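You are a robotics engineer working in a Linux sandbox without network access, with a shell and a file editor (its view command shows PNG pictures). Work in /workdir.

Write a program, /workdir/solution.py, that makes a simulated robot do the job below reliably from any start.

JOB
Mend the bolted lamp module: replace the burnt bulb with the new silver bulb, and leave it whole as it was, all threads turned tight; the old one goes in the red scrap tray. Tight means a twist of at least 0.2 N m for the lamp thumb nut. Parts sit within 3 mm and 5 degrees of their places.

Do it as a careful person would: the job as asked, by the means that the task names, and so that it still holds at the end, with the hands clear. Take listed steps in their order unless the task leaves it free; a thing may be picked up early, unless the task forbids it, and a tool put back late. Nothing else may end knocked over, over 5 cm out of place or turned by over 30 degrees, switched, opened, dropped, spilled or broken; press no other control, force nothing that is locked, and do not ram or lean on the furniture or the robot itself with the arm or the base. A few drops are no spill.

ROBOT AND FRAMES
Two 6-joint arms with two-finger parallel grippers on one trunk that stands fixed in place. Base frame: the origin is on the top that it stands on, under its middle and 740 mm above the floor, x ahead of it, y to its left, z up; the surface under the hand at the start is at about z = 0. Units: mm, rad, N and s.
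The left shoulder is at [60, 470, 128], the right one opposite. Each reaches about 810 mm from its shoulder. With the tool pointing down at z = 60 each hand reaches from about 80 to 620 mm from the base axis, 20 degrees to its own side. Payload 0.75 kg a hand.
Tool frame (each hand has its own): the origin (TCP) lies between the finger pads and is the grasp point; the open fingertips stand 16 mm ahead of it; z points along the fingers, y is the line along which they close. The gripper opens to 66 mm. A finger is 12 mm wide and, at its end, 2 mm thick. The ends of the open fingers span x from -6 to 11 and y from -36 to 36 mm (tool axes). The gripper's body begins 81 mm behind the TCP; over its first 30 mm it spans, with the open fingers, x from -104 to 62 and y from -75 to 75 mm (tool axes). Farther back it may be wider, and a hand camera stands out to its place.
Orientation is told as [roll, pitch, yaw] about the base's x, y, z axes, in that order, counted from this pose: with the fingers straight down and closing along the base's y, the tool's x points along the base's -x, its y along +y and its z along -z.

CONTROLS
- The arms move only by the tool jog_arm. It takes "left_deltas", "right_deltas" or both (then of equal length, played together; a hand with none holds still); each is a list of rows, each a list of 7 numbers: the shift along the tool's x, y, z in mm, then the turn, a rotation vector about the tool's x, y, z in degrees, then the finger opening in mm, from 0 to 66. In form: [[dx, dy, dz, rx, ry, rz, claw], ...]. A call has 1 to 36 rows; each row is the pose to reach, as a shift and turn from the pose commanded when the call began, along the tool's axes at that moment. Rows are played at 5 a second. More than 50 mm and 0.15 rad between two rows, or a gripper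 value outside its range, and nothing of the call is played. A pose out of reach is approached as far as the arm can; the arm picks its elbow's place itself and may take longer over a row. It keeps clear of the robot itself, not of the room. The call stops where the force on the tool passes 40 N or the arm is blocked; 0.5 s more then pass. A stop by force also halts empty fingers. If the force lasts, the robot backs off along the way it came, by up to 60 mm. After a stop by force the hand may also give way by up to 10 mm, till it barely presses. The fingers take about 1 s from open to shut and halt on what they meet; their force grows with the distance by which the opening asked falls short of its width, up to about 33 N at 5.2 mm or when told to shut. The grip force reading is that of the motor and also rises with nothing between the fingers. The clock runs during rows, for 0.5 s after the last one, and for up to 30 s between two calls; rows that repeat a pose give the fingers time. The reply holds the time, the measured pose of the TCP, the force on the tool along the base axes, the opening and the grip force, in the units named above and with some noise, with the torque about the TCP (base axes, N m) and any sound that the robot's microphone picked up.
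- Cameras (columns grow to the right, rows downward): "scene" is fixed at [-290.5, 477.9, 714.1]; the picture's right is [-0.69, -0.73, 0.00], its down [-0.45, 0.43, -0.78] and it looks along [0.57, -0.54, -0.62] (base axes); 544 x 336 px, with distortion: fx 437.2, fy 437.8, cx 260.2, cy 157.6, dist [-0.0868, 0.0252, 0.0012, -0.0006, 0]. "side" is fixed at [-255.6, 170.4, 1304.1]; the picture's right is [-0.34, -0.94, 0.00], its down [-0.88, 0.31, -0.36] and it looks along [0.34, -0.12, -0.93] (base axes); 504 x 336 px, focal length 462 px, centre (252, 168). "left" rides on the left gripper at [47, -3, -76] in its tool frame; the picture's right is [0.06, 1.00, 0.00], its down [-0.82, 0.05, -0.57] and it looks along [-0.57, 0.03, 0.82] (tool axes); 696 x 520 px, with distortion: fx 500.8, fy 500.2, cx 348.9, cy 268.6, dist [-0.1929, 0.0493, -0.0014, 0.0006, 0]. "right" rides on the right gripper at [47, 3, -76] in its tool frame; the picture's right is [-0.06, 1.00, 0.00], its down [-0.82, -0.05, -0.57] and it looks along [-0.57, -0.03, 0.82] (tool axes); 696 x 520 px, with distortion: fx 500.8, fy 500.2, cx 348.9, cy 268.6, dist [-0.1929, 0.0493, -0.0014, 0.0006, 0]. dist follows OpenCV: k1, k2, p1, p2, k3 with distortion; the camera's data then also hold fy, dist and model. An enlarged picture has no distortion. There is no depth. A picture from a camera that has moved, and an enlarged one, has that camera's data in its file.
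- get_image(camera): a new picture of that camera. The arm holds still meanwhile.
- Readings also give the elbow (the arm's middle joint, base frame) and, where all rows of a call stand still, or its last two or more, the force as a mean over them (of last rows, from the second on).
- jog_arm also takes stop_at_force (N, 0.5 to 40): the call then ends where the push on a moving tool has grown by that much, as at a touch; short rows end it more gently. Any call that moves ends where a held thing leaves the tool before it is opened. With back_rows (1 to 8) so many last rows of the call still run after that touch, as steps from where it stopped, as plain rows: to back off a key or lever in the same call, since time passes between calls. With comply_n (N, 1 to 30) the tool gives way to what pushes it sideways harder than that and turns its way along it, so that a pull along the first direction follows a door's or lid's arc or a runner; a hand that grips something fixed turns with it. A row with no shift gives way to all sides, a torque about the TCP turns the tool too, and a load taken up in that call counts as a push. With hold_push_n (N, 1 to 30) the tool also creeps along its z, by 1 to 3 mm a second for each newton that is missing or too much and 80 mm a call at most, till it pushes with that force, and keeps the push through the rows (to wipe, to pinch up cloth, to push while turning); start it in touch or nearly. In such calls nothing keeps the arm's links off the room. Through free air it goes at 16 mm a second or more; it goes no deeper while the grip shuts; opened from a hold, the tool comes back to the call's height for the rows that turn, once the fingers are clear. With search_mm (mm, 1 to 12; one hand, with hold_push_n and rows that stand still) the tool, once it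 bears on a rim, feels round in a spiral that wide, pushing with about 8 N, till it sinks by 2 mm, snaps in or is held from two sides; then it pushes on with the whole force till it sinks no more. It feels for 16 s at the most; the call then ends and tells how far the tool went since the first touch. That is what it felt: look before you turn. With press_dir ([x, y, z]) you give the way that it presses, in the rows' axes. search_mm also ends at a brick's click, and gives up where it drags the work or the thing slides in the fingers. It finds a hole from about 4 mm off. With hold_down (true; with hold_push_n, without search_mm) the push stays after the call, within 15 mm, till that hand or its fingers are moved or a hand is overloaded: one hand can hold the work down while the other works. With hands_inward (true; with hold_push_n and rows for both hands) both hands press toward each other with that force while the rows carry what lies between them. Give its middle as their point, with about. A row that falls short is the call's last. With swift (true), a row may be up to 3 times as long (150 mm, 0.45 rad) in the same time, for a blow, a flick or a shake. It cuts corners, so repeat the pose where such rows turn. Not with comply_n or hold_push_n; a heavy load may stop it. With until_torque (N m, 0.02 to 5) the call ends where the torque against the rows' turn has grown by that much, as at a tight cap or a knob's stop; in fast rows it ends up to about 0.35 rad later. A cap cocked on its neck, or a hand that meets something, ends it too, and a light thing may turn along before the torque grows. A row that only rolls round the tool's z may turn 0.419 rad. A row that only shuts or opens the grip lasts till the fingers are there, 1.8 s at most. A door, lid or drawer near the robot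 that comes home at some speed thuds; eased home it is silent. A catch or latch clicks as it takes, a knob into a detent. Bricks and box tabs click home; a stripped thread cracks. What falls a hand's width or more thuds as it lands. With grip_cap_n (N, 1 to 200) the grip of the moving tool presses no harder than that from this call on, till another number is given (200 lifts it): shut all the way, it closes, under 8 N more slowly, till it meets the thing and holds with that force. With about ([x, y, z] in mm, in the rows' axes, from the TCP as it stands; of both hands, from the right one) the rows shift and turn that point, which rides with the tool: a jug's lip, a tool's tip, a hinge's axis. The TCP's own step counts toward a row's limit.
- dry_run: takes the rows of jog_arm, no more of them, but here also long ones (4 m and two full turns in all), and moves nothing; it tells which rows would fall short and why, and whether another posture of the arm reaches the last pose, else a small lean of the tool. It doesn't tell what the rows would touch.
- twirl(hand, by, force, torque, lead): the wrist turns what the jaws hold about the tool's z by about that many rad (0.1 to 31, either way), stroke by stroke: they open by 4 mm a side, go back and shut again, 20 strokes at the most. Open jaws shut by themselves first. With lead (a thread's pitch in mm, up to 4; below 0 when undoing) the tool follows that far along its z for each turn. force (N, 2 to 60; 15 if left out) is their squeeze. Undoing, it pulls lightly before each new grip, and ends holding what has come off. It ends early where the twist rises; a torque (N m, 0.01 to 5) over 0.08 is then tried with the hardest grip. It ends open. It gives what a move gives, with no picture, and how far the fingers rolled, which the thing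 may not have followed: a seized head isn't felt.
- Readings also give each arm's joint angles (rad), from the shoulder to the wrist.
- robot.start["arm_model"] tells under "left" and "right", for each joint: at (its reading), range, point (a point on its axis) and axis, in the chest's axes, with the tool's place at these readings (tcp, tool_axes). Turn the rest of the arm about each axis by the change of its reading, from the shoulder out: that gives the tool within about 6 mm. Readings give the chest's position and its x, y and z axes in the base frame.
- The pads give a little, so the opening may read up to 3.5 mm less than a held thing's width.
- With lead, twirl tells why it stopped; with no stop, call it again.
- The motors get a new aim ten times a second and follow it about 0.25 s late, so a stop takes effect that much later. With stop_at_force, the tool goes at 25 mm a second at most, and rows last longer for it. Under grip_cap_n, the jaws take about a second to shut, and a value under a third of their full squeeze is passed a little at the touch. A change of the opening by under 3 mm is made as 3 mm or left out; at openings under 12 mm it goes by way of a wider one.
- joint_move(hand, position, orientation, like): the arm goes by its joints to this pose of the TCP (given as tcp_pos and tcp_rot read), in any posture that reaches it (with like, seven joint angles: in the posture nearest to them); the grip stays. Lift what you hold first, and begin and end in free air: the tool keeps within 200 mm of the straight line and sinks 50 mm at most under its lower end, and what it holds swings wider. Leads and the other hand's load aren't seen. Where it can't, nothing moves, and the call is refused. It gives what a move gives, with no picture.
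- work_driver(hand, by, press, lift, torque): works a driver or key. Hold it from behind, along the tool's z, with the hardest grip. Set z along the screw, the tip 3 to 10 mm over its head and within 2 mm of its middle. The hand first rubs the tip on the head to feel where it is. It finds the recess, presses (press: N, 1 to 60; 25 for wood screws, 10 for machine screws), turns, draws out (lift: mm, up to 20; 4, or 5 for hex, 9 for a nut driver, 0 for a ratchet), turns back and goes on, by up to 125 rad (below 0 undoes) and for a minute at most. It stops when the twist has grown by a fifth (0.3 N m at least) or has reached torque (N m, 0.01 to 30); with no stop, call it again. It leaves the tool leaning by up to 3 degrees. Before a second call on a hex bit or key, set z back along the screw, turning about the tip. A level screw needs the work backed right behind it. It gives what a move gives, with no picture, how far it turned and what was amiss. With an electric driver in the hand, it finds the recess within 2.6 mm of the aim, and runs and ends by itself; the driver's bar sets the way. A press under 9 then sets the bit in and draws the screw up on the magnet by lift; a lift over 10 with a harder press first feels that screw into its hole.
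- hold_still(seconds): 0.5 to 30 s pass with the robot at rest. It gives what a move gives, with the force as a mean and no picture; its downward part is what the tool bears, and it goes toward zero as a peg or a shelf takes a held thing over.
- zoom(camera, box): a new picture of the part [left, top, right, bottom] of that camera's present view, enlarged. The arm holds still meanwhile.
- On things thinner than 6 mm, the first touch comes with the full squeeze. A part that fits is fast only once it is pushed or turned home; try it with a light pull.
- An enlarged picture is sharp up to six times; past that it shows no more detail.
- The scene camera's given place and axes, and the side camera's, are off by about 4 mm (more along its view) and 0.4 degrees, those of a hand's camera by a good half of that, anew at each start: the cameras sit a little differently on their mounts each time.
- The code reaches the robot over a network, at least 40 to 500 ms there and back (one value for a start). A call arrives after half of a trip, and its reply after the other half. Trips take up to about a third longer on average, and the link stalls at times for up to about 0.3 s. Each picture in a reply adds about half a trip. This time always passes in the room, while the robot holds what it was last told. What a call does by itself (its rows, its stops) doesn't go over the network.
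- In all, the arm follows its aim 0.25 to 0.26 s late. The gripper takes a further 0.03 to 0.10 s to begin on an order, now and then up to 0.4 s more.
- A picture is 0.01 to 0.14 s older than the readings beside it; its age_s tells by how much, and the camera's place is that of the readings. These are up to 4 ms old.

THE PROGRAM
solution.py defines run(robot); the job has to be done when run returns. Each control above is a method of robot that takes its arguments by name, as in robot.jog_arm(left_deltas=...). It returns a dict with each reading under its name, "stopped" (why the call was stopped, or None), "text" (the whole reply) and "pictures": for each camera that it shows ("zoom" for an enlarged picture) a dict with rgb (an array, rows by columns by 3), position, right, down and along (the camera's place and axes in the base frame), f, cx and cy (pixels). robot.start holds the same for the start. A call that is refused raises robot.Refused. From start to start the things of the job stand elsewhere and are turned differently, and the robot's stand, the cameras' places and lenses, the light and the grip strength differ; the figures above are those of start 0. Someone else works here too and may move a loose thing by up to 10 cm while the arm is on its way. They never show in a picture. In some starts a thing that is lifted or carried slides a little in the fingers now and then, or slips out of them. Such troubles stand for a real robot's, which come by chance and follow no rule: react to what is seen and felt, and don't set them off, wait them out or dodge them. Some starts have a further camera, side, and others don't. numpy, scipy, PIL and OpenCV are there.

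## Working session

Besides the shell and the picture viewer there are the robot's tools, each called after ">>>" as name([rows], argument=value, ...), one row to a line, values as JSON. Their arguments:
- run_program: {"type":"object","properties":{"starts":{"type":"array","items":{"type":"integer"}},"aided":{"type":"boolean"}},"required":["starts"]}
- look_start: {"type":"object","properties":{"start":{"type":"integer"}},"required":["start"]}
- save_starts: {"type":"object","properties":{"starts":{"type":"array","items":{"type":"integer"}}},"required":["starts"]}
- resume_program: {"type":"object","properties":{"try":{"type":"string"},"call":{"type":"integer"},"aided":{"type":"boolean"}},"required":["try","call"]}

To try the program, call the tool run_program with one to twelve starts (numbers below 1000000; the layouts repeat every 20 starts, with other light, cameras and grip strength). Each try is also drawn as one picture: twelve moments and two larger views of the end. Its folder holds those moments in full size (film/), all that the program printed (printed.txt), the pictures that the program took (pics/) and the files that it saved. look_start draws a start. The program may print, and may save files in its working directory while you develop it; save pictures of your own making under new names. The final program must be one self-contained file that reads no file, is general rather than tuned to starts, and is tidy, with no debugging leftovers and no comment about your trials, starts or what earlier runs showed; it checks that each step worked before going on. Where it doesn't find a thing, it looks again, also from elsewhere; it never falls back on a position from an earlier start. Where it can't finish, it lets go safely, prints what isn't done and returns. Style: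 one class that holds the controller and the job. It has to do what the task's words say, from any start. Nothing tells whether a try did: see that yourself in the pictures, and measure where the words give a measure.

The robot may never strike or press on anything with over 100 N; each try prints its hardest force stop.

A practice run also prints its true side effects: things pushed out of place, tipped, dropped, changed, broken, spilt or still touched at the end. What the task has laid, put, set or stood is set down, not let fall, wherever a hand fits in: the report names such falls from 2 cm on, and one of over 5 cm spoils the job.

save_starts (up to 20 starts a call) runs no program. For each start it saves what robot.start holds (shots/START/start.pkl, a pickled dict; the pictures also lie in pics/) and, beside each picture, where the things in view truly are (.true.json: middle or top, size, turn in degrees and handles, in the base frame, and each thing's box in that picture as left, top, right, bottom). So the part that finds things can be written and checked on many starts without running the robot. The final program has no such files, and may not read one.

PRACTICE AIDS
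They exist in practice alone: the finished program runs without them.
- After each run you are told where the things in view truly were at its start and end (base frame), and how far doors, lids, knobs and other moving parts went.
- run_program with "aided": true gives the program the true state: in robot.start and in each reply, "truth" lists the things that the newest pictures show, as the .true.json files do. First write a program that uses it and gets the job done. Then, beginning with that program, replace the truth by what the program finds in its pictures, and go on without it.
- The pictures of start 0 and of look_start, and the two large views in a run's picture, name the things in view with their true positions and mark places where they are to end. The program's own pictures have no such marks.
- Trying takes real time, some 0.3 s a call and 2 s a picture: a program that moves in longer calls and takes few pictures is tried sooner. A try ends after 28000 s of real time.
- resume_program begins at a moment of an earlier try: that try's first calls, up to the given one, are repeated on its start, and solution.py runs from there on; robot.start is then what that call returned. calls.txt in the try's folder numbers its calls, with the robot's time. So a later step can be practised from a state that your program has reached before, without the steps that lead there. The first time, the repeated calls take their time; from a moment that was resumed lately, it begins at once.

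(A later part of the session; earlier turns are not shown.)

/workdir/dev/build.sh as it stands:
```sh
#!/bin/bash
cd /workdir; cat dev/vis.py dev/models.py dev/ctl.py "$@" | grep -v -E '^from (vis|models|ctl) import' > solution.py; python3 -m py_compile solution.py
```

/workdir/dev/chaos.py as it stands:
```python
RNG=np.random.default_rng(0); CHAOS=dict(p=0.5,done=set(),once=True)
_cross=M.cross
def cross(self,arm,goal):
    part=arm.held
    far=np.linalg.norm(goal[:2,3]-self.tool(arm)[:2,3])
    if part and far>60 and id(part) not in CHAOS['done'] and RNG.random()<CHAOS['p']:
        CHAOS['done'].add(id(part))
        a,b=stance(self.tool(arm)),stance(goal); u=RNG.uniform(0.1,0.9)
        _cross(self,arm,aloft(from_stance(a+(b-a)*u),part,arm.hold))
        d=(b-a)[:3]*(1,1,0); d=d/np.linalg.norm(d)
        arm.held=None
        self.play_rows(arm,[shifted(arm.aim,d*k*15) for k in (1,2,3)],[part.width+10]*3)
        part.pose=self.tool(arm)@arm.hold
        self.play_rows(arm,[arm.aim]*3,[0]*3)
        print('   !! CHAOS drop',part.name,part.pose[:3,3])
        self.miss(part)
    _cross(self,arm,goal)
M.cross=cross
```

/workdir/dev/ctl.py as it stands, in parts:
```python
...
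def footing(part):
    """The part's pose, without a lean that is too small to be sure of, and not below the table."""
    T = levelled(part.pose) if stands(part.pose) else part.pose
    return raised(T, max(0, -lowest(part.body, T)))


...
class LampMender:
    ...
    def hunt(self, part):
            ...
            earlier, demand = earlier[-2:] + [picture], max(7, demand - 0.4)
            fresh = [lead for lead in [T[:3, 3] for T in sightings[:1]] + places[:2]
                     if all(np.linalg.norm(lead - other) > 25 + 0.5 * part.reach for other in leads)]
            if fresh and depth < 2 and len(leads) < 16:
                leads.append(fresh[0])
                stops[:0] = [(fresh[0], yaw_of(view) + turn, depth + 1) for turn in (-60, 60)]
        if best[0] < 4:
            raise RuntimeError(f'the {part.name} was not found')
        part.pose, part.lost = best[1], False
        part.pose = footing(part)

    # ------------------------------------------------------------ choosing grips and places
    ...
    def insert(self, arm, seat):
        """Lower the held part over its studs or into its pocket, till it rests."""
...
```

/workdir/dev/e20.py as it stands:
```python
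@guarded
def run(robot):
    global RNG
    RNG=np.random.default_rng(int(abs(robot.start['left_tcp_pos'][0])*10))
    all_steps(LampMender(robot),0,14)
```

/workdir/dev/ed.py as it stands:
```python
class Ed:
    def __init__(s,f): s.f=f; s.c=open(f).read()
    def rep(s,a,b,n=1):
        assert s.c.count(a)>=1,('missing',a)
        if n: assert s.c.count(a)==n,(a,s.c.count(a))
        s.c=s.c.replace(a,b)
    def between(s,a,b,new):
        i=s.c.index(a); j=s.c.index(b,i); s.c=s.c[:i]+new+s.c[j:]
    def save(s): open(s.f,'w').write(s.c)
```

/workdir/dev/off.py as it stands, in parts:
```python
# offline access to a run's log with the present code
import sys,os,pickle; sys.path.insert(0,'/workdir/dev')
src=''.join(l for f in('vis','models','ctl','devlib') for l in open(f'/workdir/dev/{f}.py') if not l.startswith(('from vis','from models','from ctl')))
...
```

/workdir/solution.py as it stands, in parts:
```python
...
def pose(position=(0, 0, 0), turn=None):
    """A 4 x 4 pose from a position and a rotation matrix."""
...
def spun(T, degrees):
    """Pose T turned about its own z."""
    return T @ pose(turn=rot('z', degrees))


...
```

>>> run_program(starts=[400,401,402,404,407,411,413,416])

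```text
start 400: the program ran to its end; ended at 1466 s after 754 calls; force stops 0; side effects: none; picture: runs/034_start400/film.png
truly, at the start (base frame, mm): new silver bulb middle [193.0, 210.0, 28.0], turned -50.0 degrees; bulb clamp middle [250.0, 50.0, 39.0], turned -90.0 degrees; heat shield middle [250.0, 50.0, 72.0], turned -90.0 degrees; spacer sleeve middle [250.0, 8.0, 49.0], turned -90.0 degrees; lamp thumb nut middle [250.0, 92.0, 79.0], turned -90.0 degrees; lamp thumb nut middle [250.0, 8.0, 79.0], turned -90.0 degrees; burnt bulb middle [250.0, 50.0, 52.0], turned -90.0 degrees; red scrap tray top [270.0, -240.0, 4.0], turned -90.0 degrees; lamp module leaflet middle [522.0, 135.0, 133.0], turned -89.0 degrees; red scrap tray middle [270.0, -240.0, 18.0], turned -90.0 degrees
truly, at the end (base frame, mm): new silver bulb middle [250.0, 50.0, 52.0], turned -90.0 degrees; bulb clamp middle [250.0, 51.0, 39.0], turned -90.0 degrees; heat shield middle [250.0, 50.0, 73.0], turned -91.0 degrees; spacer sleeve middle [249.0, 8.0, 49.0], turned -91.0 degrees; lamp thumb nut middle [250.0, 92.0, 79.0], turned -139.0 degrees; lamp thumb nut middle [250.0, 8.0, 79.0], turned 22.0 degrees; burnt bulb middle [269.0, -240.0, 32.0], turned -90.0 degrees; red scrap tray top [270.0, -240.0, 4.0], turned -90.0 degrees; red scrap tray middle [270.0, -240.0, 18.0], turned -90.0 degrees; lamp module leaflet middle [522.0, 135.0, 133.0], turned -89.0 degrees

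start 401: the program ran to its end; ended at 1372 s after 721 calls; force stops 0; side effects: none; picture: runs/034_start401/film.png
truly, at the start (base frame, mm): new silver bulb middle [183.0, 210.0, 28.0], turned -51.0 degrees; bulb clamp middle [250.0, 50.0, 39.0], turned -90.0 degrees; heat shield middle [250.0, 50.0, 72.0], turned -90.0 degrees; spacer sleeve middle [250.0, 92.0, 49.0], turned -90.0 degrees; lamp thumb nut middle [250.0, 92.0, 79.0], turned -90.0 degrees; lamp thumb nut middle [250.0, 8.0, 79.0], turned -90.0 degrees; burnt bulb middle [250.0, 50.0, 52.0], turned -90.0 degrees; red scrap tray top [270.0, -240.0, 4.0], turned -90.0 degrees; lamp module leaflet middle [464.0, 72.0, 133.0], turned -81.0 degrees; red scrap tray middle [270.0, -240.0, 18.0], turned -90.0 degrees
truly, at the end (base frame, mm): new silver bulb middle [250.0, 50.0, 52.0], turned -90.0 degrees; bulb clamp middle [250.0, 49.0, 39.0], turned -90.0 degrees; heat shield middle [250.0, 50.0, 73.0], turned -90.0 degrees; spacer sleeve middle [250.0, 92.0, 49.0], turned -91.0 degrees; lamp thumb nut middle [250.0, 92.0, 79.0], turned -1.0 degrees; lamp thumb nut middle [250.0, 8.0, 79.0], turned 43.0 degrees; burnt bulb middle [270.0, -240.0, 32.0], turned -90.0 degrees; red scrap tray top [270.0, -240.0, 4.0], turned -90.0 degrees; red scrap tray middle [270.0, -240.0, 18.0], turned -90.0 degrees; lamp module leaflet middle [464.0, 72.0, 133.0], turned -81.0 degrees

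start 402: the program ran to its end; ended at 1458 s after 717 calls; force stops 0; side effects: none; picture: runs/034_start402/film.png
truly, at the start (base frame, mm): new silver bulb middle [197.0, 258.0, 28.0], turned -145.0 degrees; bulb clamp middle [150.0, 100.0, 39.0], turned -90.0 degrees; heat shield middle [150.0, 100.0, 72.0], turned -90.0 degrees; spacer sleeve middle [150.0, 58.0, 49.0], turned -90.0 degrees; lamp thumb nut middle [150.0, 142.0, 79.0], turned -90.0 degrees; lamp thumb nut middle [150.0, 58.0, 79.0], turned -90.0 degrees; burnt bulb middle [150.0, 100.0, 52.0], turned -90.0 degrees; red scrap tray top [170.0, -190.0, 4.0], turned -90.0 degrees; lamp module leaflet middle [387.0, 164.0, 133.0], turned -96.0 degrees; red scrap tray middle [170.0, -190.0, 18.0], turned -90.0 degrees
truly, at the end (base frame, mm): new silver bulb middle [150.0, 100.0, 52.0], turned 180.0 degrees; bulb clamp middle [150.0, 100.0, 39.0], turned -90.0 degrees; heat shield middle [149.0, 100.0, 73.0], turned -90.0 degrees; spacer sleeve middle [149.0, 58.0, 49.0], turned -91.0 degrees; lamp thumb nut middle [150.0, 142.0, 79.0], turned -26.0 degrees; lamp thumb nut middle [150.0, 58.0, 79.0], turned -36.0 degrees; burnt bulb middle [169.0, -189.0, 32.0], turned -120.0 degrees; red scrap tray top [170.0, -190.0, 4.0], turned -90.0 degrees; lamp module leaflet middle [387.0, 164.0, 133.0], turned -96.0 degrees; red scrap tray middle [170.0, -190.0, 18.0], turned -90.0 degrees

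start 404: the program ran to its end; ended at 1489 s after 765 calls; force stops 0; side effects: none; picture: runs/034_start404/film.png
truly, at the start (base frame, mm): new silver bulb middle [159.0, 174.0, 28.0], turned 161.0 degrees; bulb clamp middle [150.0, 0.0, 39.0], turned -90.0 degrees; heat shield middle [150.0, 0.0, 72.0], turned -90.0 degrees; lamp thumb nut middle [150.0, 42.0, 79.0], turned -90.0 degrees; lamp thumb nut middle [150.0, -42.0, 79.0], turned -90.0 degrees; burnt bulb middle [150.0, 0.0, 52.0], turned -90.0 degrees; red scrap tray top [170.0, -290.0, 4.0], turned -90.0 degrees; lamp module leaflet middle [446.0, 36.0, 133.0], turned -94.0 degrees; red scrap tray middle [170.0, -290.0, 18.0], turned -90.0 degrees
truly, at the end (base frame, mm): new silver bulb middle [150.0, 0.0, 52.0], turned 180.0 degrees; bulb clamp middle [151.0, 1.0, 39.0], turned -90.0 degrees; heat shield middle [151.0, -1.0, 73.0], turned -90.0 degrees; lamp thumb nut middle [150.0, 42.0, 79.0], turned 12.0 degrees; lamp thumb nut middle [150.0, -42.0, 79.0], turned 1.0 degrees; burnt bulb middle [170.0, -291.0, 32.0], turned -90.0 degrees; red scrap tray top [170.0, -290.0, 4.0], turned -90.0 degrees; red scrap tray middle [170.0, -290.0, 18.0], turned -90.0 degrees; lamp module leaflet middle [446.0, 36.0, 133.0], turned -94.0 degrees

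start 407: the program ran to its end; ended at 1542 s after 801 calls; force stops 0; side effects: none; picture: runs/034_start407/film.png
truly, at the start (base frame, mm): new silver bulb middle [369.0, 60.0, 28.0], turned -122.0 degrees; bulb clamp middle [250.0, 0.0, 39.0], turned -90.0 degrees; heat shield middle [250.0, 0.0, 72.0], turned -90.0 degrees; spacer sleeve middle [250.0, 42.0, 49.0], turned -90.0 degrees; lamp thumb nut middle [250.0, 42.0, 79.0], turned -90.0 degrees; lamp thumb nut middle [250.0, -42.0, 79.0], turned -90.0 degrees; burnt bulb middle [250.0, 0.0, 52.0], turned -90.0 degrees; red scrap tray top [270.0, -290.0, 4.0], turned -90.0 degrees; lamp module leaflet middle [529.0, -66.0, 133.0], turned -87.0 degrees; red scrap tray middle [270.0, -290.0, 18.0], turned -90.0 degrees
truly, at the end (base frame, mm): new silver bulb middle [250.0, 0.0, 52.0], turned -90.0 degrees; bulb clamp middle [249.0, -1.0, 39.0], turned 90.0 degrees; heat shield middle [251.0, -1.0, 73.0], turned -90.0 degrees; spacer sleeve middle [251.0, 41.0, 49.0], turned -70.0 degrees; lamp thumb nut middle [250.0, 42.0, 79.0], turned 20.0 degrees; lamp thumb nut middle [250.0, -42.0, 79.0], turned 24.0 degrees; burnt bulb middle [269.0, -288.0, 32.0], turned -90.0 degrees; red scrap tray top [270.0, -290.0, 4.0], turned -90.0 degrees; red scrap tray middle [270.0, -290.0, 18.0], turned -90.0 degrees

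start 411: the program ran to its end; ended at 1648 s after 740 calls; force stops 0; side effects: none; picture: runs/034_start411/film.png
truly, at the start (base frame, mm): new silver bulb middle [264.0, 127.0, 28.0], turned -150.0 degrees; bulb clamp middle [250.0, -50.0, 39.0], turned -90.0 degrees; heat shield middle [250.0, -50.0, 72.0], turned -90.0 degrees; spacer sleeve middle [250.0, -8.0, 49.0], turned -90.0 degrees; lamp thumb nut middle [250.0, -8.0, 79.0], turned -90.0 degrees; lamp thumb nut middle [250.0, -92.0, 79.0], turned -90.0 degrees; burnt bulb middle [250.0, -50.0, 52.0], turned -90.0 degrees; red scrap tray top [270.0, -340.0, 4.0], turned -90.0 degrees; lamp module leaflet middle [509.0, -75.0, 133.0], turned -88.0 degrees; red scrap tray middle [270.0, -340.0, 18.0], turned -90.0 degrees
truly, at the end (base frame, mm): new silver bulb middle [250.0, -50.0, 52.0], turned 180.0 degrees; bulb clamp middle [251.0, -49.0, 39.0], turned -90.0 degrees; heat shield middle [250.0, -50.0, 73.0], turned 90.0 degrees; spacer sleeve middle [250.0, -9.0, 49.0], turned -90.0 degrees; spacer sleeve middle [250.0, -93.0, 49.0], turned -89.0 degrees; lamp thumb nut middle [250.0, -8.0, 79.0], turned 16.0 degrees; lamp thumb nut middle [250.0, -92.0, 79.0], turned 10.0 degrees; burnt bulb middle [268.0, -340.0, 32.0], turned -90.0 degrees; red scrap tray top [270.0, -340.0, 4.0], turned -90.0 degrees; red scrap tray middle [270.0, -340.0, 18.0], turned -90.0 degrees; lamp module leaflet middle [509.0, -75.0, 133.0], turned -88.0 degrees

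start 413: the program ran to its end; ended at 1547 s after 677 calls; force stops 0; side effects: none; picture: runs/034_start413/film.png
truly, at the start (base frame, mm): new silver bulb middle [191.0, 192.0, 28.0], turned -39.0 degrees; bulb clamp middle [100.0, 50.0, 39.0], turned -90.0 degrees; heat shield middle [100.0, 50.0, 72.0], turned -90.0 degrees; spacer sleeve middle [100.0, 92.0, 49.0], turned -90.0 degrees; lamp thumb nut middle [100.0, 92.0, 79.0], turned -90.0 degrees; lamp thumb nut middle [100.0, 8.0, 79.0], turned -90.0 degrees; burnt bulb middle [100.0, 50.0, 52.0], turned -90.0 degrees; red scrap tray top [120.0, -240.0, 4.0], turned -90.0 degrees; lamp module leaflet middle [381.0, -83.0, 133.0], turned -80.0 degrees; red scrap tray middle [120.0, -240.0, 18.0], turned -90.0 degrees
truly, at the end (base frame, mm): new silver bulb middle [100.0, 50.0, 52.0], turned 0.0 degrees; bulb clamp middle [101.0, 50.0, 39.0], turned -90.0 degrees; heat shield middle [101.0, 50.0, 73.0], turned -90.0 degrees; spacer sleeve middle [101.0, 93.0, 49.0], turned -90.0 degrees; lamp thumb nut middle [100.0, 92.0, 79.0], turned -129.0 degrees; lamp thumb nut middle [100.0, 8.0, 79.0], turned -140.0 degrees; burnt bulb middle [120.0, -241.0, 32.0], turned -90.0 degrees; red scrap tray top [120.0, -240.0, 4.0], turned -90.0 degrees; red scrap tray middle [120.0, -240.0, 18.0], turned -90.0 degrees; lamp module leaflet middle [381.0, -83.0, 133.0], turned -80.0 degrees

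start 416: the program ran to its end; ended at 1507 s after 811 calls; force stops 0; side effects: none; picture: runs/034_start416/film.png
truly, at the start (base frame, mm): new silver bulb middle [346.0, 175.0, 28.0], turned 129.0 degrees; bulb clamp middle [300.0, 0.0, 39.0], turned -90.0 degrees; heat shield middle [300.0, 0.0, 72.0], turned -90.0 degrees; spacer sleeve middle [300.0, 42.0, 49.0], turned -90.0 degrees; spacer sleeve middle [300.0, -42.0, 49.0], turned -90.0 degrees; lamp thumb nut middle [300.0, 42.0, 79.0], turned -90.0 degrees; lamp thumb nut middle [300.0, -42.0, 79.0], turned -90.0 degrees; burnt bulb middle [300.0, 0.0, 52.0], turned -90.0 degrees; red scrap tray top [320.0, -290.0, 4.0], turned -90.0 degrees; red scrap tray middle [320.0, -290.0, 18.0], turned -90.0 degrees; lamp module leaflet middle [590.0, 96.0, 133.0], turned -93.0 degrees
truly, at the end (base frame, mm): new silver bulb middle [300.0, 0.0, 52.0], turned 90.0 degrees; bulb clamp middle [301.0, -1.0, 39.0], turned -90.0 degrees; heat shield middle [301.0, 0.0, 73.0], turned -90.0 degrees; spacer sleeve middle [300.0, 41.0, 49.0], turned -88.0 degrees; spacer sleeve middle [300.0, -41.0, 49.0], turned -89.0 degrees; lamp thumb nut middle [300.0, 42.0, 79.0], turned -17.0 degrees; lamp thumb nut middle [300.0, -42.0, 79.0], turned 14.0 degrees; burnt bulb middle [319.0, -291.0, 32.0], turned -90.0 degrees; red scrap tray top [320.0, -290.0, 4.0], turned -90.0 degrees; red scrap tray middle [320.0, -290.0, 18.0], turned -90.0 degrees
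```

```bash
cd /workdir; grep -c "out of reach" runs/034*/out.txt; N=22 python3 dev/sm.py 034 | cut -c1-190; grep MEM runs/034*/out.txt
```

```text
runs/034_start400/out.txt:0
runs/034_start401/out.txt:0
runs/034_start402/out.txt:0
runs/034_start404/out.txt:0
runs/034_start407/out.txt:0
runs/034_start411/out.txt:0
runs/034_start413/out.txt:0
runs/034_start416/out.txt:0
##### 034_start400
scrap burnt bulb call 234       | [51] locate scrap tray True 0.81/152 [ 0.9 -3.12 -0.64 -0.22 0.03 -0.36] 
install spacer sleeve call 304  | touch [-0.37 0.88 -3.78 0.49 0.13 -0. ] [-3.3, 7.1, -1.1]
install spacer sleeve call 304  | settle 8 [-0.39 1.23 -1.12 -0.68 -0.21 0.03]
install spacer sleeve call 304  | touch [-0.26 0.65 -3.88 0.37 0.39 -0. ] [1.7, -2.6, 5.2]
install spacer sleeve call 304  | touch [-0.22 0.52 -3.92 0.18 0.02 -0.23] [1.5, -0.5, 6.3]
install spacer sleeve call 304  | touch [-0.77 0.87 -3.66 0.19 0.15 0.2 ] [3.2, -4.5, 5.0]
install spacer sleeve call 304  | settle 8 [-0.68 0.78 -1.97 -1.78 -0.07 -0.09]
install spacer sleeve call 304  | touch [-0.02 1.01 -4.01 0.71 0.4 -0.14] [-3.3, 9.6, -2.2]
install spacer sleeve call 304  | touch [-0.28 0.29 -3.63 0.12 0.06 -0.21] [-1.2, 3.0, 4.3]
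install spacer sleeve call 304  | touch [ 0.04 0.76 -3.88 0.27 0.24 0.04] [-0.9, 3.8, -1.5]
install spacer sleeve call 304  | touch [ 0.05 0.71 -3.9 0.51 0.44 -0.02] [-2.0, 6.4, -0.8]
install spacer sleeve call 304  | touch [ 0.09 0.73 -3.77 0.26 0.19 0.02] [-2.2, 5.0, -0.3]
   tw 0.31 0.33 0.34 0.34 0.34 0.37 0.38
   tw 0.13 0.32 0.45
   tw 0.23 0.18 0.13 0.04 0.33 0.37 0.43
scrap burnt bulb call 747       |DONE 1465.6 754
##### 034_start401
put_aside thumb nut call 111    | [22] module 0.60/266 [-4.98 1.05 1.42 -0.16 -0.66 -0.08]
put_aside thumb nut call 111    | [23] locate thumb nut True 0.75/124 [ 4.83 -0.52 -1.14 0.03 -0.15 0. ] 
install spacer sleeve call 344  | touch [-0.85 -0.73 -3.61 -0.42 0.15 -0.07] [2.7, 4.3, 3.1]
install spacer sleeve call 344  | touch [-0.68 -0.94 -3.45 -0.29 0.24 0.16] [-3.3, -9.1, -2.3]
install spacer sleeve call 344  | settle 8 [-0.21 -1.33 -3.62 1.4 -0.35 0.06]
install spacer sleeve call 344  | touch [-0.01 -0.62 -3.64 -0.76 0.14 -0.08] [-4.2, -11.6, -3.3]
install spacer sleeve call 344  | settle 8 [-1.18 -1.27 0.99 0.85 -0.5 0.21]
install spacer sleeve call 344  | touch [-0.81 -0.81 -3.73 -0.41 0.3 0.15] [3.3, 7.7, 2.7]
install spacer sleeve call 344  | touch [-0.67 -0.34 -3.81 -0.06 0.12 -0.08] [-3.9, -9.9, 1.1]
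install spacer sleeve call 344  | touch [-0.78 -0.71 -3.71 -0.6 0.4 0.27] [-4.7, -11.4, -4.1]
   tw 0.05 0.18 0.33 0.33 0.33 0.38 0.37
   tw -0.03 0.25 0.37 0.46
   tw -0.01 0.21 0.32 0.42
scrap burnt bulb call 714       |DONE 1372.4 721
##### 034_start402
put_aside thumb nut call 26     | [14] hold 0.44/122 wide 0.45/122 [ 0.4 -0.01 0.44 -0.09 0.66 0. ] 
put_aside thumb nut call 102    | [20] hold 0.40/97 wide 0.40/97 [ 0.85 -0.1 -0.45 0.02 -0.45 -0. ] 
install spacer sleeve call 341  | touch [ 0.15 0.47 -3.62 0.47 0.07 0.11] [0.8, 0.8, 0.7]
install heat shield call 377    | touch [-0.13 -0.23 -3.78 0.23 -0.09 -0.01] [-1.5, 14.3, -4.3]
install thumb nut call 492      | settle 8 [-0.18 1.36 -0.43 -1.03 0.02 -0.17]
install thumb nut call 492      | touch [ 0.25 2.32 -3.99 0.78 0.09 -0.26] [-1.0, -2.7, 0.0]
install thumb nut call 492      | settle 8 [-0.13 2.01 -1.19 -0.97 -0.32 -0.05]
install thumb nut call 492      | touch [ 0.02 2.37 -4.25 0.72 0.19 -0.31] [-0.5, -0.9, -0.7]
install thumb nut call 492      | touch [ 0.48 2. -3.02 0.81 0.1 -0.3 ] [-1.2, 0.9, -2.1]
install thumb nut call 492      | touch [-0.29 1.71 -4.03 0.39 0.12 -0.14] [1.1, -5.3, 2.5]
install thumb nut call 492      | touch [ 0.18 2.95 -3.08 0.68 0.06 -0. ] [1.5, -8.9, 2.0]
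install thumb nut call 492      | settle 8 [-0.75 0.71 -0.64 -2.09 -0.33 -0.03]
install thumb nut call 492      | touch [-0.38 2.81 -3.91 0.89 0.11 -0.07] [1.7, -2.4, 0.1]
install thumb nut call 492      | settle 8 [-0.33 1.3 -0.81 -1.67 -0.28 -0.03]
install thumb nut call 492      | touch [-0.85 2.27 -4.17 0.73 0.21 0.01] [0.7, -4.1, 0.2]
install thumb nut call 492      | touch [-0.4 1.85 -4.37 0.84 0.39 0. ] [-0.3, 1.1, -1.1]
   tw 0.27 0.26 0.31 0.34 0.33 0.43 0.45
   tw 0.43 0.46
   tw 0.38 0.38 0.36 0.47
scrap burnt bulb call 710       |DONE 1457.7 717
##### 034_start404
put_aside bulb clamp call 234   | [47] locate bulb clamp True 0.64/347 [-0.46 0.07 -3.21 0.97 0.64 -0.12] 
scrap burnt bulb call 250       | [51] locate scrap tray True 0.79/156 [ 1.99 -1.38 -3.38 -0.43 0.56 0.09] 
install bulb clamp call 288     | settle 8 [-0.68 -1.66 -0.03 0.75 0. 0.03]
install bulb clamp call 288     | touch [ 0.18 -3.1 -3.81 -0.69 -0. -0.15] [2.9, 13.1, 5.8]
install bulb clamp call 288     | settle 8 [-0.75 -2.06 -2.61 0.29 0.1 -0.1 ]
install bulb clamp call 288     | touch [-0.22 -2.84 -3.64 -0.7 0.03 0.18] [3.5, 12.6, 5.2]
install bulb clamp call 288     | settle 8 [ 0.27 -1.04 -1.81 1.13 -0.17 0.1 ]
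install bulb clamp call 288     | touch [-0.75 -1.15 -3.59 -0.28 0.09 -0.02] [-1.8, -7.4, -4.8]
install bulb clamp call 288     | settle 8 [-0.79 -1.83 -3.13 0.16 -0.31 0.09]
install bulb clamp call 288     | touch [-0.99 -1.6 -4.36 -0.55 0.19 0.08] [-3.8, -15.2, -4.7]
install bulb clamp call 288     | settle 8 [-0.29 -1.13 -0.99 -0.05 -0.16 -0.07]
install bulb clamp call 288     | touch [-0.11 -1.66 -3.09 -0.35 0.18 -0.04] [-0.1, -3.5, -2.1]
install spacer sleeve call 391  | touch [ 0.49 -0.11 -3.59 -0.38 -0.11 -0. ] [0.7, 4.7, 5.7]
install spacer sleeve call 427  | touch [-0.29 0.71 -3.76 0.26 0.08 0.04] [0.0, -5.4, 6.2]
install heat shield call 460    | touch [ 1.29 -0.38 -3.1 0.12 0.08 0.05] [2.5, -7.0, 1.2]
install heat shield call 460    | touch [ 0.31 0.82 -3.42 0.07 -0.19 0.09] [2.2, -10.1, 5.6]
   tw 0.1 0.15 0.27 0.29 0.31 0.34 0.43
   tw 0.46 0.42
   tw 0.4 0.43
scrap burnt bulb call 757       |DONE 1488.7 765
##### 034_start407
put_aside heat shield call 182  | [27] hold 0.65/422 wide 0.65/422 [ 0.03 -0.05 2.61 0.24 0.65 0.18] 
install new bulb call 262       | [57] hold 0.72/183 wide 0.72/183 [ 0.38 0.04 6.32 -0. 0.29 0.33] 
install bulb clamp call 282     | !! call 290 stopped: stopped in row 12 (right hand): the held thing left the tool; the commanded pose is now the measured one
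install bulb clamp call 282     | !! SETBACK the bulb clamp is not where it should be
RECOVER bulb clamp call 291     |== checkpoint RECOVER bulb clamp call 291 t 576.7
install bulb clamp call 295     | settle 8 [-0.33 1.34 0.74 -1.01 0.67 -0.02]
install bulb clamp call 295     | settle 8 [ 0.87 0.67 0.73 -0.41 -0.26 -0.09]
install spacer sleeve call 364  | touch [-0.81 0.69 -3.14 0.1 0.03 -0.04] [1.7, -3.1, 2.8]
install spacer sleeve call 364  | touch [-0.73 0.86 -3.72 0.46 0.19 -0.05] [3.0, -5.0, 3.6]
install spacer sleeve call 364  | touch [-0.74 1.87 -4.2 0.35 0.04 -0.01] [2.8, -6.2, 5.6]
install spacer sleeve call 364  | touch [-1.01 0.7 -4.33 0.46 0.44 -0.14] [1.9, -5.0, 3.1]
install spacer sleeve call 364  | touch [-1.41 1.01 -3.8 0.49 0.17 -0.09] [-1.9, 3.3, -1.6]
install spacer sleeve call 364  | touch [-0.54 0.81 -3.13 0.33 0.13 0.04] [-1.1, 2.2, 0.0]
install spacer sleeve call 364  | touch [-0.72 0.87 -3.92 0.23 0.04 0.16] [-1.3, 3.4, -0.4]
install spacer sleeve call 364  | settle 8 [-0.66 1.15 -1.32 -0.23 -0.27 0.16]
install spacer sleeve call 364  | touch [-0.7 0.93 -3.97 0.42 0.16 0.18] [4.6, -11.5, 8.2]
install spacer sleeve call 364  | touch [-0.36 0.51 -4.13 0.3 0.04 0.01] [3.5, -10.0, 7.1]
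install spacer sleeve call 364  | touch [-1.44 0.95 -3.94 0.2 0.28 -0.06] [2.3, -5.4, 5.2]
install thumb nut call 595      | touch [-0.17 0.38 -3.95 0.22 0.13 0.01] [3.7, -9.7, 8.9]
install thumb nut call 595      | touch [-1.33 2.22 -4.35 0.48 0.55 0.05] [4.0, -7.5, 2.7]
install thumb nut call 595      | settle 8 [ 0.02 1.03 -0.92 -0.69 -1.44 0.06]
install thumb nut call 595      | touch [ 0.14 2.42 -4.58 0.56 0.31 0.06] [1.4, -0.9, 1.4]
##### 034_start411
install new bulb call 253       | touch [-0.87 1.08 -3.65 0.36 0.31 0.04] [6.2, -18.1, 8.3]
install new bulb call 253       | touch [ 0.17 1.48 -3.2 0.35 -0.04 0.17] [0.1, 0.7, -2.6]
install new bulb call 253       | touch [-0.81 -0.35 -3.22 0.09 0.24 -0. ] [-5.1, 15.7, -4.9]
install spacer sleeve call 350  | touch [ 0.6 -0.03 -3.96 -0.16 0.06 0.12] [0.3, -0.9, 0.1]
install spacer sleeve call 350  | touch [ 0.79 -0.4 -3.92 -0.06 0.08 0.1 ] [6.6, 13.8, 6.4]
install heat shield call 398    | !! call 407 stopped: stopped in row 7 (right hand): the held thing left the tool; the commanded pose is now the measured one
install heat shield call 398    | !! SETBACK the heat shield is not where it should be
RECOVER heat shield call 408    |== checkpoint RECOVER heat shield call 408 t 878.5
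install thumb nut call 529      | touch [-1.4 0.07 -4.34 -0.51 0.34 -0.07] [3.2, 9.1, 5.7]
install thumb nut call 529      | touch [ 0.14 -0.33 -3.86 -0.56 0.1 -0.19] [-1.1, -3.0, -0.5]
   tw 0.32 0.33 0.35 0.36 0.3 0.39 0.43
   tw 0.24 0.18 -0.02 0.22 0.34 0.39 0.39
   tw 0.19 0.05 0.18 0.43 0.45
scrap burnt bulb call 733       |DONE 1647.4 740
##### 034_start413
install new bulb call 244       | [55] locate new bulb False 0.00/279 [0. 0. 0. 0. 0. 0.] 
install new bulb call 244       | !! SETBACK the new bulb is not where it should be
RECOVER new bulb call 247       |== checkpoint RECOVER new bulb call 247 t 582.5
install spacer sleeve call 334  | touch [-0.6 -0.59 -3.74 0.21 0.3 0.13] [0.3, -1.8, 4.8]
   tw 0.32 0.4 0.32 0.32 0.42 0.37 0.38
   tw -0.04 0.18 0.39 0.44
   tw 0.37 0.35 0.35 0.37 0.32 0.41 0.38
scrap burnt bulb call 670       |DONE 1546.6 677
##### 034_start416
scrap burnt bulb call 249       | [51] hold 0.69/182 wide 0.69/184 [-2.48 -0.25 1.96 0.3 -2.76 0.37] 
install new bulb call 268       | [57] hold 0.66/219 wide 0.66/219 [ 0.13 0.22 -0.18 -0.26 0.13 4.51] 
install bulb clamp call 290     | settle 8 [-0.44 1.2 -0.97 -0.65 0.4 0. ]
install spacer sleeve call 322  | settle 8 [-0.46 -0.98 -0.71 0.47 -0.84 0.13]
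install spacer sleeve call 322  | settle 8 [-1.19 -0.68 -1.61 -0.19 -1.26 0.22]
install spacer sleeve call 322  | touch [-0.65 -0.85 -3.69 -0.48 0.41 0.07] [-0.8, -1.8, -0.1]
install spacer sleeve call 322  | touch [-0.91 -0.51 -3.67 -0.47 0.29 -0.07] [-2.1, -4.8, -2.1]
install spacer sleeve call 322  | touch [-0.35 -0.5 -3.72 -0.56 0.33 -0.07] [-6.6, -10.7, -3.8]
install spacer sleeve call 322  | touch [-0.9 -0.85 -3.55 -0.25 0.08 0.12] [1.2, -0.5, 0.0]
install spacer sleeve call 322  | touch [-0.27 -0.97 -3.65 -0.23 0.18 0.01] [-2.4, -3.8, -1.2]
install spacer sleeve call 415  | touch [-0.13 1.09 -3.84 0.13 0.2 0.02] [1.2, -1.8, 5.5]
install spacer sleeve call 415  | touch [ 0.19 0.86 -3.91 0.25 0.23 -0.04] [-0.4, 1.0, 0.0]
install spacer sleeve call 415  | touch [ 0.65 0.71 -3.92 0.53 0.2 -0.01] [4.0, -7.4, 5.6]
install spacer sleeve call 415  | touch [-0.08 0.69 -4. 0.13 0.25 -0.14] [0.5, 3.4, 0.0]
install spacer sleeve call 415  | settle 8 [ 0.37 0.97 -0.57 -0.54 1.03 0.07]
install spacer sleeve call 415  | touch [-0.16 1.4 -3.85 0.27 0.29 0.08] [5.9, -12.1, 4.5]
install spacer sleeve call 415  | touch [ 0.48 -0.16 -3.85 0.11 0.17 0.12] [4.8, -8.3, 6.0]
   tw 0.31 0.28 0.3 0.32 0.31 0.37 0.41
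   tw 0.23 0.15 0.01 0.22 0.31 0.41 0.48
   tw 0.2 -0.01 0.17 0.35 0.4 0.38
scrap burnt bulb call 803       |DONE 1507.1 811
runs/034_start400/out.txt:MEM 336 MB cpu 112
runs/034_start401/out.txt:MEM 337 MB cpu 122
runs/034_start402/out.txt:MEM 334 MB cpu 118
runs/034_start404/out.txt:MEM 336 MB cpu 119
runs/034_start407/out.txt:MEM 336 MB cpu 232
runs/034_start411/out.txt:MEM 336 MB cpu 194
runs/034_start413/out.txt:MEM 339 MB cpu 177
runs/034_start416/out.txt:MEM 335 MB cpu 111
```

```bash
cd /workdir; cat > /tmp/p3.py <<'EOF'
import sys; sys.path.insert(0,'/workdir/dev')
from ed import Ed
e=Ed('/workdir/dev/ctl.py')
e.rep("""        part.pose, part.lost = best[1], False
        part.pose = footing(part)
""","""        alike = [spun(best[1], turn) for turn in range(0, 360, part.period or 360)]
        part.pose = max(alike, key=lambda T: T[:3, 1] @ part.pose[:3, 1])
        part.pose, part.lost = footing(part), False
""")
e.save()
EOF
python3 /tmp/p3.py; dev/build.sh; cp solution.py dev/old/solution_035_final_candidate.py; dev/build.sh dev/devlib.py dev/chaos.py dev/e20.py
```

```text
(no output)
```

>>> run_program(starts=[502,504,509,513,516,517], aided=true)

```text
start 502: the program ran to its end; ended at 1983 s after 734 calls; force stops 1, the hardest at 40 N; side effects: none; picture: runs/035_start502/film.png
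truly, at the start (base frame, mm): new silver bulb middle [197.0, 258.0, 28.0], turned -145.0 degrees; bulb clamp middle [150.0, 100.0, 39.0], turned -90.0 degrees; heat shield middle [150.0, 100.0, 72.0], turned -90.0 degrees; spacer sleeve middle [150.0, 58.0, 49.0], turned -90.0 degrees; lamp thumb nut middle [150.0, 142.0, 79.0], turned -90.0 degrees; lamp thumb nut middle [150.0, 58.0, 79.0], turned -90.0 degrees; burnt bulb middle [150.0, 100.0, 52.0], turned -90.0 degrees; red scrap tray top [170.0, -190.0, 4.0], turned -90.0 degrees; lamp module leaflet middle [387.0, 164.0, 133.0], turned -96.0 degrees; red scrap tray middle [170.0, -190.0, 18.0], turned -90.0 degrees
truly, at the end (base frame, mm): new silver bulb middle [150.0, 100.0, 52.0], turned -90.0 degrees; bulb clamp middle [149.0, 100.0, 39.0], turned -90.0 degrees; heat shield middle [150.0, 100.0, 73.0], turned -90.0 degrees; spacer sleeve middle [151.0, 142.0, 49.0], turned 54.0 degrees; spacer sleeve middle [149.0, 58.0, 49.0], turned -91.0 degrees; lamp thumb nut middle [104.0, 241.0, 11.0], turned -15.0 degrees; lamp thumb nut middle [150.0, 58.0, 85.0], turned -147.0 degrees; burnt bulb middle [169.0, -191.0, 32.0], turned -105.0 degrees; red scrap tray top [170.0, -191.0, 4.0], turned -90.0 degrees; lamp module leaflet middle [389.0, 164.0, 133.0], turned -95.0 degrees; red scrap tray middle [170.0, -191.0, 18.0], turned -90.0 degrees

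start 504: the program ran to its end; ended at 2123 s after 649 calls; force stops 0; side effects: lr burnt was dropped, not set down; picture: runs/035_start504/film.png
truly, at the start (base frame, mm): new silver bulb middle [159.0, 174.0, 28.0], turned 161.0 degrees; bulb clamp middle [150.0, 0.0, 39.0], turned -90.0 degrees; heat shield middle [150.0, 0.0, 72.0], turned -90.0 degrees; spacer sleeve middle [150.0, -42.0, 49.0], turned -90.0 degrees; lamp thumb nut middle [150.0, 42.0, 79.0], turned -90.0 degrees; lamp thumb nut middle [150.0, -42.0, 79.0], turned -90.0 degrees; burnt bulb middle [150.0, 0.0, 52.0], turned -90.0 degrees; red scrap tray top [170.0, -290.0, 4.0], turned -90.0 degrees; lamp module leaflet middle [446.0, 36.0, 133.0], turned -94.0 degrees; red scrap tray middle [170.0, -290.0, 18.0], turned -90.0 degrees
truly, at the end (base frame, mm): new silver bulb middle [150.0, 0.0, 52.0], turned -180.0 degrees; bulb clamp middle [150.0, 0.0, 39.0], turned -90.0 degrees; heat shield middle [151.0, 0.0, 73.0], turned -90.0 degrees; spacer sleeve middle [150.0, -42.0, 49.0], turned -147.0 degrees; lamp thumb nut middle [239.0, 133.0, 11.0], turned -131.0 degrees; lamp thumb nut middle [150.0, -42.0, 85.0], turned -20.0 degrees; burnt bulb middle [174.0, -286.0, 21.0], turned 6.0 degrees; red scrap tray top [170.0, -290.0, 4.0], turned -90.0 degrees; red scrap tray middle [170.0, -290.0, 18.0], turned -90.0 degrees; lamp module leaflet middle [446.0, 36.0, 133.0], turned -94.0 degrees

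start 509: the program ran to its end; ended at 2245 s after 766 calls; force stops 0; side effects: none; picture: runs/035_start509/film.png
truly, at the start (base frame, mm): new silver bulb middle [91.0, 194.0, 28.0], turned -24.0 degrees; bulb clamp middle [150.0, 50.0, 39.0], turned -90.0 degrees; heat shield middle [150.0, 50.0, 72.0], turned -90.0 degrees; spacer sleeve middle [150.0, 92.0, 49.0], turned -90.0 degrees; lamp thumb nut middle [150.0, 92.0, 79.0], turned -90.0 degrees; lamp thumb nut middle [150.0, 8.0, 79.0], turned -90.0 degrees; burnt bulb middle [150.0, 50.0, 52.0], turned -90.0 degrees; red scrap tray top [170.0, -240.0, 4.0], turned -90.0 degrees; lamp module leaflet middle [384.0, 15.0, 133.0], turned -98.0 degrees; red scrap tray middle [170.0, -240.0, 18.0], turned -90.0 degrees
truly, at the end (base frame, mm): new silver bulb middle [150.0, 50.0, 52.0], turned 0.0 degrees; bulb clamp middle [150.0, 49.0, 39.0], turned -90.0 degrees; heat shield middle [151.0, 50.0, 73.0], turned -90.0 degrees; spacer sleeve middle [150.0, 92.0, 49.0], turned -60.0 degrees; lamp thumb nut middle [175.0, 198.0, 12.0], turned -130.0 degrees; lamp thumb nut middle [150.0, 8.0, 85.0], turned 28.0 degrees; burnt bulb middle [170.0, -242.0, 32.0], turned -60.0 degrees; red scrap tray top [170.0, -240.0, 4.0], turned -90.0 degrees; red scrap tray middle [170.0, -240.0, 18.0], turned -90.0 degrees; lamp module leaflet middle [386.0, 15.0, 133.0], turned -98.0 degrees

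start 513: the program ran to its end; ended at 2587 s after 738 calls; force stops 2, the hardest at 40 N; side effects: none; picture: runs/035_start513/film.png
truly, at the start (base frame, mm): new silver bulb middle [191.0, 192.0, 28.0], turned -39.0 degrees; bulb clamp middle [100.0, 50.0, 39.0], turned -90.0 degrees; heat shield middle [100.0, 50.0, 72.0], turned -90.0 degrees; spacer sleeve middle [100.0, 92.0, 49.0], turned -90.0 degrees; lamp thumb nut middle [100.0, 92.0, 79.0], turned -90.0 degrees; lamp thumb nut middle [100.0, 8.0, 79.0], turned -90.0 degrees; burnt bulb middle [100.0, 50.0, 52.0], turned -90.0 degrees; red scrap tray top [120.0, -240.0, 4.0], turned -90.0 degrees; lamp module leaflet middle [381.0, -83.0, 133.0], turned -80.0 degrees; red scrap tray middle [120.0, -240.0, 18.0], turned -90.0 degrees
truly, at the end (base frame, mm): new silver bulb middle [100.0, 50.0, 52.0], turned -90.0 degrees; bulb clamp middle [100.0, 51.0, 39.0], turned -90.0 degrees; heat shield middle [101.0, 50.0, 73.0], turned -90.0 degrees; spacer sleeve middle [100.0, 91.0, 49.0], turned 140.0 degrees; lamp thumb nut middle [94.0, 203.0, 11.0], turned -41.0 degrees; lamp thumb nut middle [100.0, 8.0, 85.0], turned -170.0 degrees; burnt bulb middle [120.0, -241.0, 32.0], turned -90.0 degrees; red scrap tray top [120.0, -240.0, 4.0], turned -90.0 degrees; red scrap tray middle [120.0, -240.0, 18.0], turned -90.0 degrees; lamp module leaflet middle [385.0, -87.0, 133.0], turned -81.0 degrees
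solution.py:608: RuntimeWarning: Mean of empty slice.
  alike = likeness(picture, part, inside(picture, match)).mean()
  ret = ret.dtype.type(ret / rcount)

start 516: the program ran to its end; ended at 2195 s after 860 calls; force stops 3, the hardest at 40 N; side effects: none; picture: runs/035_start516/film.png
truly, at the start (base frame, mm): new silver bulb middle [346.0, 175.0, 28.0], turned 129.0 degrees; bulb clamp middle [300.0, 0.0, 39.0], turned -90.0 degrees; heat shield middle [300.0, 0.0, 72.0], turned -90.0 degrees; spacer sleeve middle [300.0, 42.0, 49.0], turned -90.0 degrees; spacer sleeve middle [300.0, -42.0, 49.0], turned -90.0 degrees; lamp thumb nut middle [300.0, 42.0, 79.0], turned -90.0 degrees; lamp thumb nut middle [300.0, -42.0, 79.0], turned -90.0 degrees; burnt bulb middle [300.0, 0.0, 52.0], turned -90.0 degrees; red scrap tray top [320.0, -290.0, 4.0], turned -90.0 degrees; red scrap tray middle [320.0, -290.0, 18.0], turned -90.0 degrees; lamp module leaflet middle [590.0, 96.0, 133.0], turned -93.0 degrees
truly, at the end (base frame, mm): new silver bulb middle [300.0, 0.0, 52.0], turned -90.0 degrees; bulb clamp middle [301.0, -1.0, 39.0], turned -90.0 degrees; heat shield middle [300.0, 0.0, 73.0], turned -90.0 degrees; spacer sleeve middle [300.0, 41.0, 49.0], turned -67.0 degrees; lamp thumb nut middle [257.0, 150.0, 11.0], turned -6.0 degrees; lamp thumb nut middle [300.0, -42.0, 85.0], turned 174.0 degrees; burnt bulb middle [319.0, -291.0, 32.0], turned -90.0 degrees; red scrap tray top [320.0, -290.0, 4.0], turned -90.0 degrees; red scrap tray middle [320.0, -290.0, 18.0], turned -90.0 degrees

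start 517: the program ran to its end; ended at 2327 s after 925 calls; force stops 0; side effects: lr burnt was dropped, not set down; picture: runs/035_start517/film.png
truly, at the start (base frame, mm): new silver bulb middle [174.0, 248.0, 28.0], turned -119.0 degrees; bulb clamp middle [150.0, 100.0, 39.0], turned -90.0 degrees; heat shield middle [150.0, 100.0, 72.0], turned -90.0 degrees; spacer sleeve middle [150.0, 58.0, 49.0], turned -90.0 degrees; lamp thumb nut middle [150.0, 142.0, 79.0], turned -90.0 degrees; lamp thumb nut middle [150.0, 58.0, 79.0], turned -90.0 degrees; burnt bulb middle [150.0, 100.0, 52.0], turned -90.0 degrees; red scrap tray top [170.0, -190.0, 4.0], turned -90.0 degrees; red scrap tray middle [170.0, -190.0, 18.0], turned -90.0 degrees; lamp module leaflet middle [443.0, -26.0, 133.0], turned -93.0 degrees
truly, at the end (base frame, mm): new silver bulb middle [150.0, 100.0, 52.0], turned -90.0 degrees; bulb clamp middle [150.0, 99.0, 39.0], turned 90.0 degrees; heat shield middle [150.0, 100.0, 73.0], turned -90.0 degrees; spacer sleeve middle [151.0, 142.0, 49.0], turned 99.0 degrees; spacer sleeve middle [149.0, 57.0, 49.0], turned 109.0 degrees; lamp thumb nut middle [269.0, 146.0, 11.0], turned -37.0 degrees; lamp thumb nut middle [150.0, 58.0, 85.0], turned -37.0 degrees; burnt bulb middle [157.0, -187.0, 21.0], turned 31.0 degrees; red scrap tray top [168.0, -191.0, 4.0], turned -91.0 degrees; red scrap tray middle [168.0, -191.0, 18.0], turned -91.0 degrees; lamp module leaflet middle [443.0, -26.0, 133.0], turned -93.0 degrees
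```

```bash
cd /workdir; for s in 504 517; do echo "#### $s"; awk '/checkpoint scrap burnt/{f=1} /checkpoint install new/{f=0} f' runs/035_start$s/out.txt | grep -v -E "module|sightings" | cut -c1-170 | head -50; done
```

```text
#### 504
== checkpoint scrap burnt bulb call 322 t 755.8
  plan 0.0s right
 reach right burnt bulb [154.2    9.95  79.     0.    -0.    15.  ] pitch 0
  [75] locate burnt bulb True 0.51/153 [ 0.21  0.29  0.16  0.16 -0.11 -1.36] mine [154.4  10.2  52.2] yaw -1 lean 0.2 true [150.0, 0.0, 52.0] -90.0 0
  [76] locate burnt bulb True 0.50/156 [-0.08 -0.08  0.13 -0.07 -0.23  2.19] mine [154.2  10.1  52.3] yaw 1 lean 0.4 true [150.0, 0.0, 52.0] -90.0 0
  touch [ 0.14 -0.66  1.77  0.14 -0.4   0.25] [2.0, 9.4, 2.1]
  [77] hold 0.57/190 wide 0.57/190 [ 0.2  -0.12  0.15  0.11 -0.16  0.86] mine [153.7  11.  125.1] yaw 1 lean 0.3 true [149.0, 1.0, 125.0] -90.0 0
  [78] hold 0.59/189 wide 0.59/189 [-0.08 -0.08  0.11  0.07 -0.07  0.1 ] mine [ 136.4 -388.5  167.3] yaw 6 lean 20.8 true [127.0, -397.0, 168.0] -85.0 20
  [78] locate scrap tray True 0.72/136 [ 2.5  -0.66 -1.06 -0.18  0.77 -0.03] mine [ 176.4 -282.6   16.4] yaw 1 lean 0.8 true [170.0, -290.0, 18.0] -90.0 0
 set_down [ 176.2  -282.63    4.  ] lean 0 [ 175.97 -282.67   59.68    0.23   -0.18   15.94]
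   !! CHAOS drop burnt bulb [ 155.18 -310.44  105.31]
   !! SETBACK the burnt bulb is not where it should be
== checkpoint RECOVER burnt bulb call 336 t 784.5
  [82] confirm 6.5 0.65/157 [ 155. -280.   25.] lean 107
  [82] confirm 6.9 0.65/196 [ 156. -279.   24.] lean 107
  [83] confirm 5.7 0.63/193 [ 155. -280.   25.] lean 109
  [83] confirm 5.8 0.65/196 [ 156. -279.   24.] lean 107
  [83] confirm 5.3 0.53/227 [ 155. -280.   26.] lean 109
  [84] confirm 8.1 0.65/196 [ 156. -279.   24.] lean 107
  [84] confirm 7.2 0.53/227 [ 155. -280.   26.] lean 109
  [84] confirm 5.9 0.51/93 [ 159. -281.   23.] lean 107
== checkpoint scrap burnt bulb call 348 t 832.4
  [85] locate scrap tray True 0.67/259 [ 0.28  1.66  0.12  0.16 -0.02  0.04] mine [ 176.7 -281.    16.6] yaw 1 lean 0.8 true [170.0, -290.0, 18.0] -90.0 0
  [86] locate burnt bulb True 0.61/199 [-0.15 -1.76 -0.98 -0.63  2.15 -0.  ] mine [ 181.9 -277.2   15.5] yaw 7 lean 108.9 true [174.0, -286.0, 21.0] 6.0 108
#### 517
== checkpoint scrap burnt bulb call 361 t 1281.8
  plan 0.5s right
 reach right burnt bulb [132.62  86.24  78.69  11.31 -11.31  45.  ] pitch 16
  [86] locate burnt bulb True 0.65/157 [ 0.13  0.22  0.15  0.15 -0.18 -0.02] 
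  [87] locate burnt bulb True 0.63/155 [ 0.03  0.01  0.07 -0.01 -0.02 -0.  ] 
  touch [ 1.02  1.02  0.25  0.55 -0.16 -0.13] [-1.9, -17.9, -8.5]
  [88] hold 0.73/201 wide 0.73/201 [-0.3  -0.1  -0.17  0.09 -0.86 -0.04] 
   !! call 373 heard: thud
   !! CHAOS drop burnt bulb [ 141.78 -253.82  130.41]
   !! SETBACK the burnt bulb is not where it should be
== checkpoint RECOVER burnt bulb call 375 t 1314.4
  [90] confirm 7.3 0.63/164 [ 115. -212.   27.] lean 109
  [92] confirm 6.8 0.63/164 [ 115. -212.   27.] lean 109
  [92] confirm 6.9 0.67/198 [ 114. -212.   26.] lean 107
  [92] confirm 4.8 0.47/165 [ 114. -212.   19.] lean 96
  [93] confirm 7.8 0.68/187 [ 114. -212.   26.] lean 108
  [93] confirm 8.1 0.67/198 [ 114. -212.   26.] lean 107
  [93] confirm 6.8 0.58/168 [ 113. -212.   29.] lean 109
== checkpoint scrap burnt bulb call 385 t 1356.9
  [94] locate scrap tray True 0.71/255 [-3.47 -2.32  0.03 -0.08  0.19 -0.54] 
  [95] locate burnt bulb True 0.65/191 [-0.29  0.22  0.51 -0.82  1.21 -0.18] 
```

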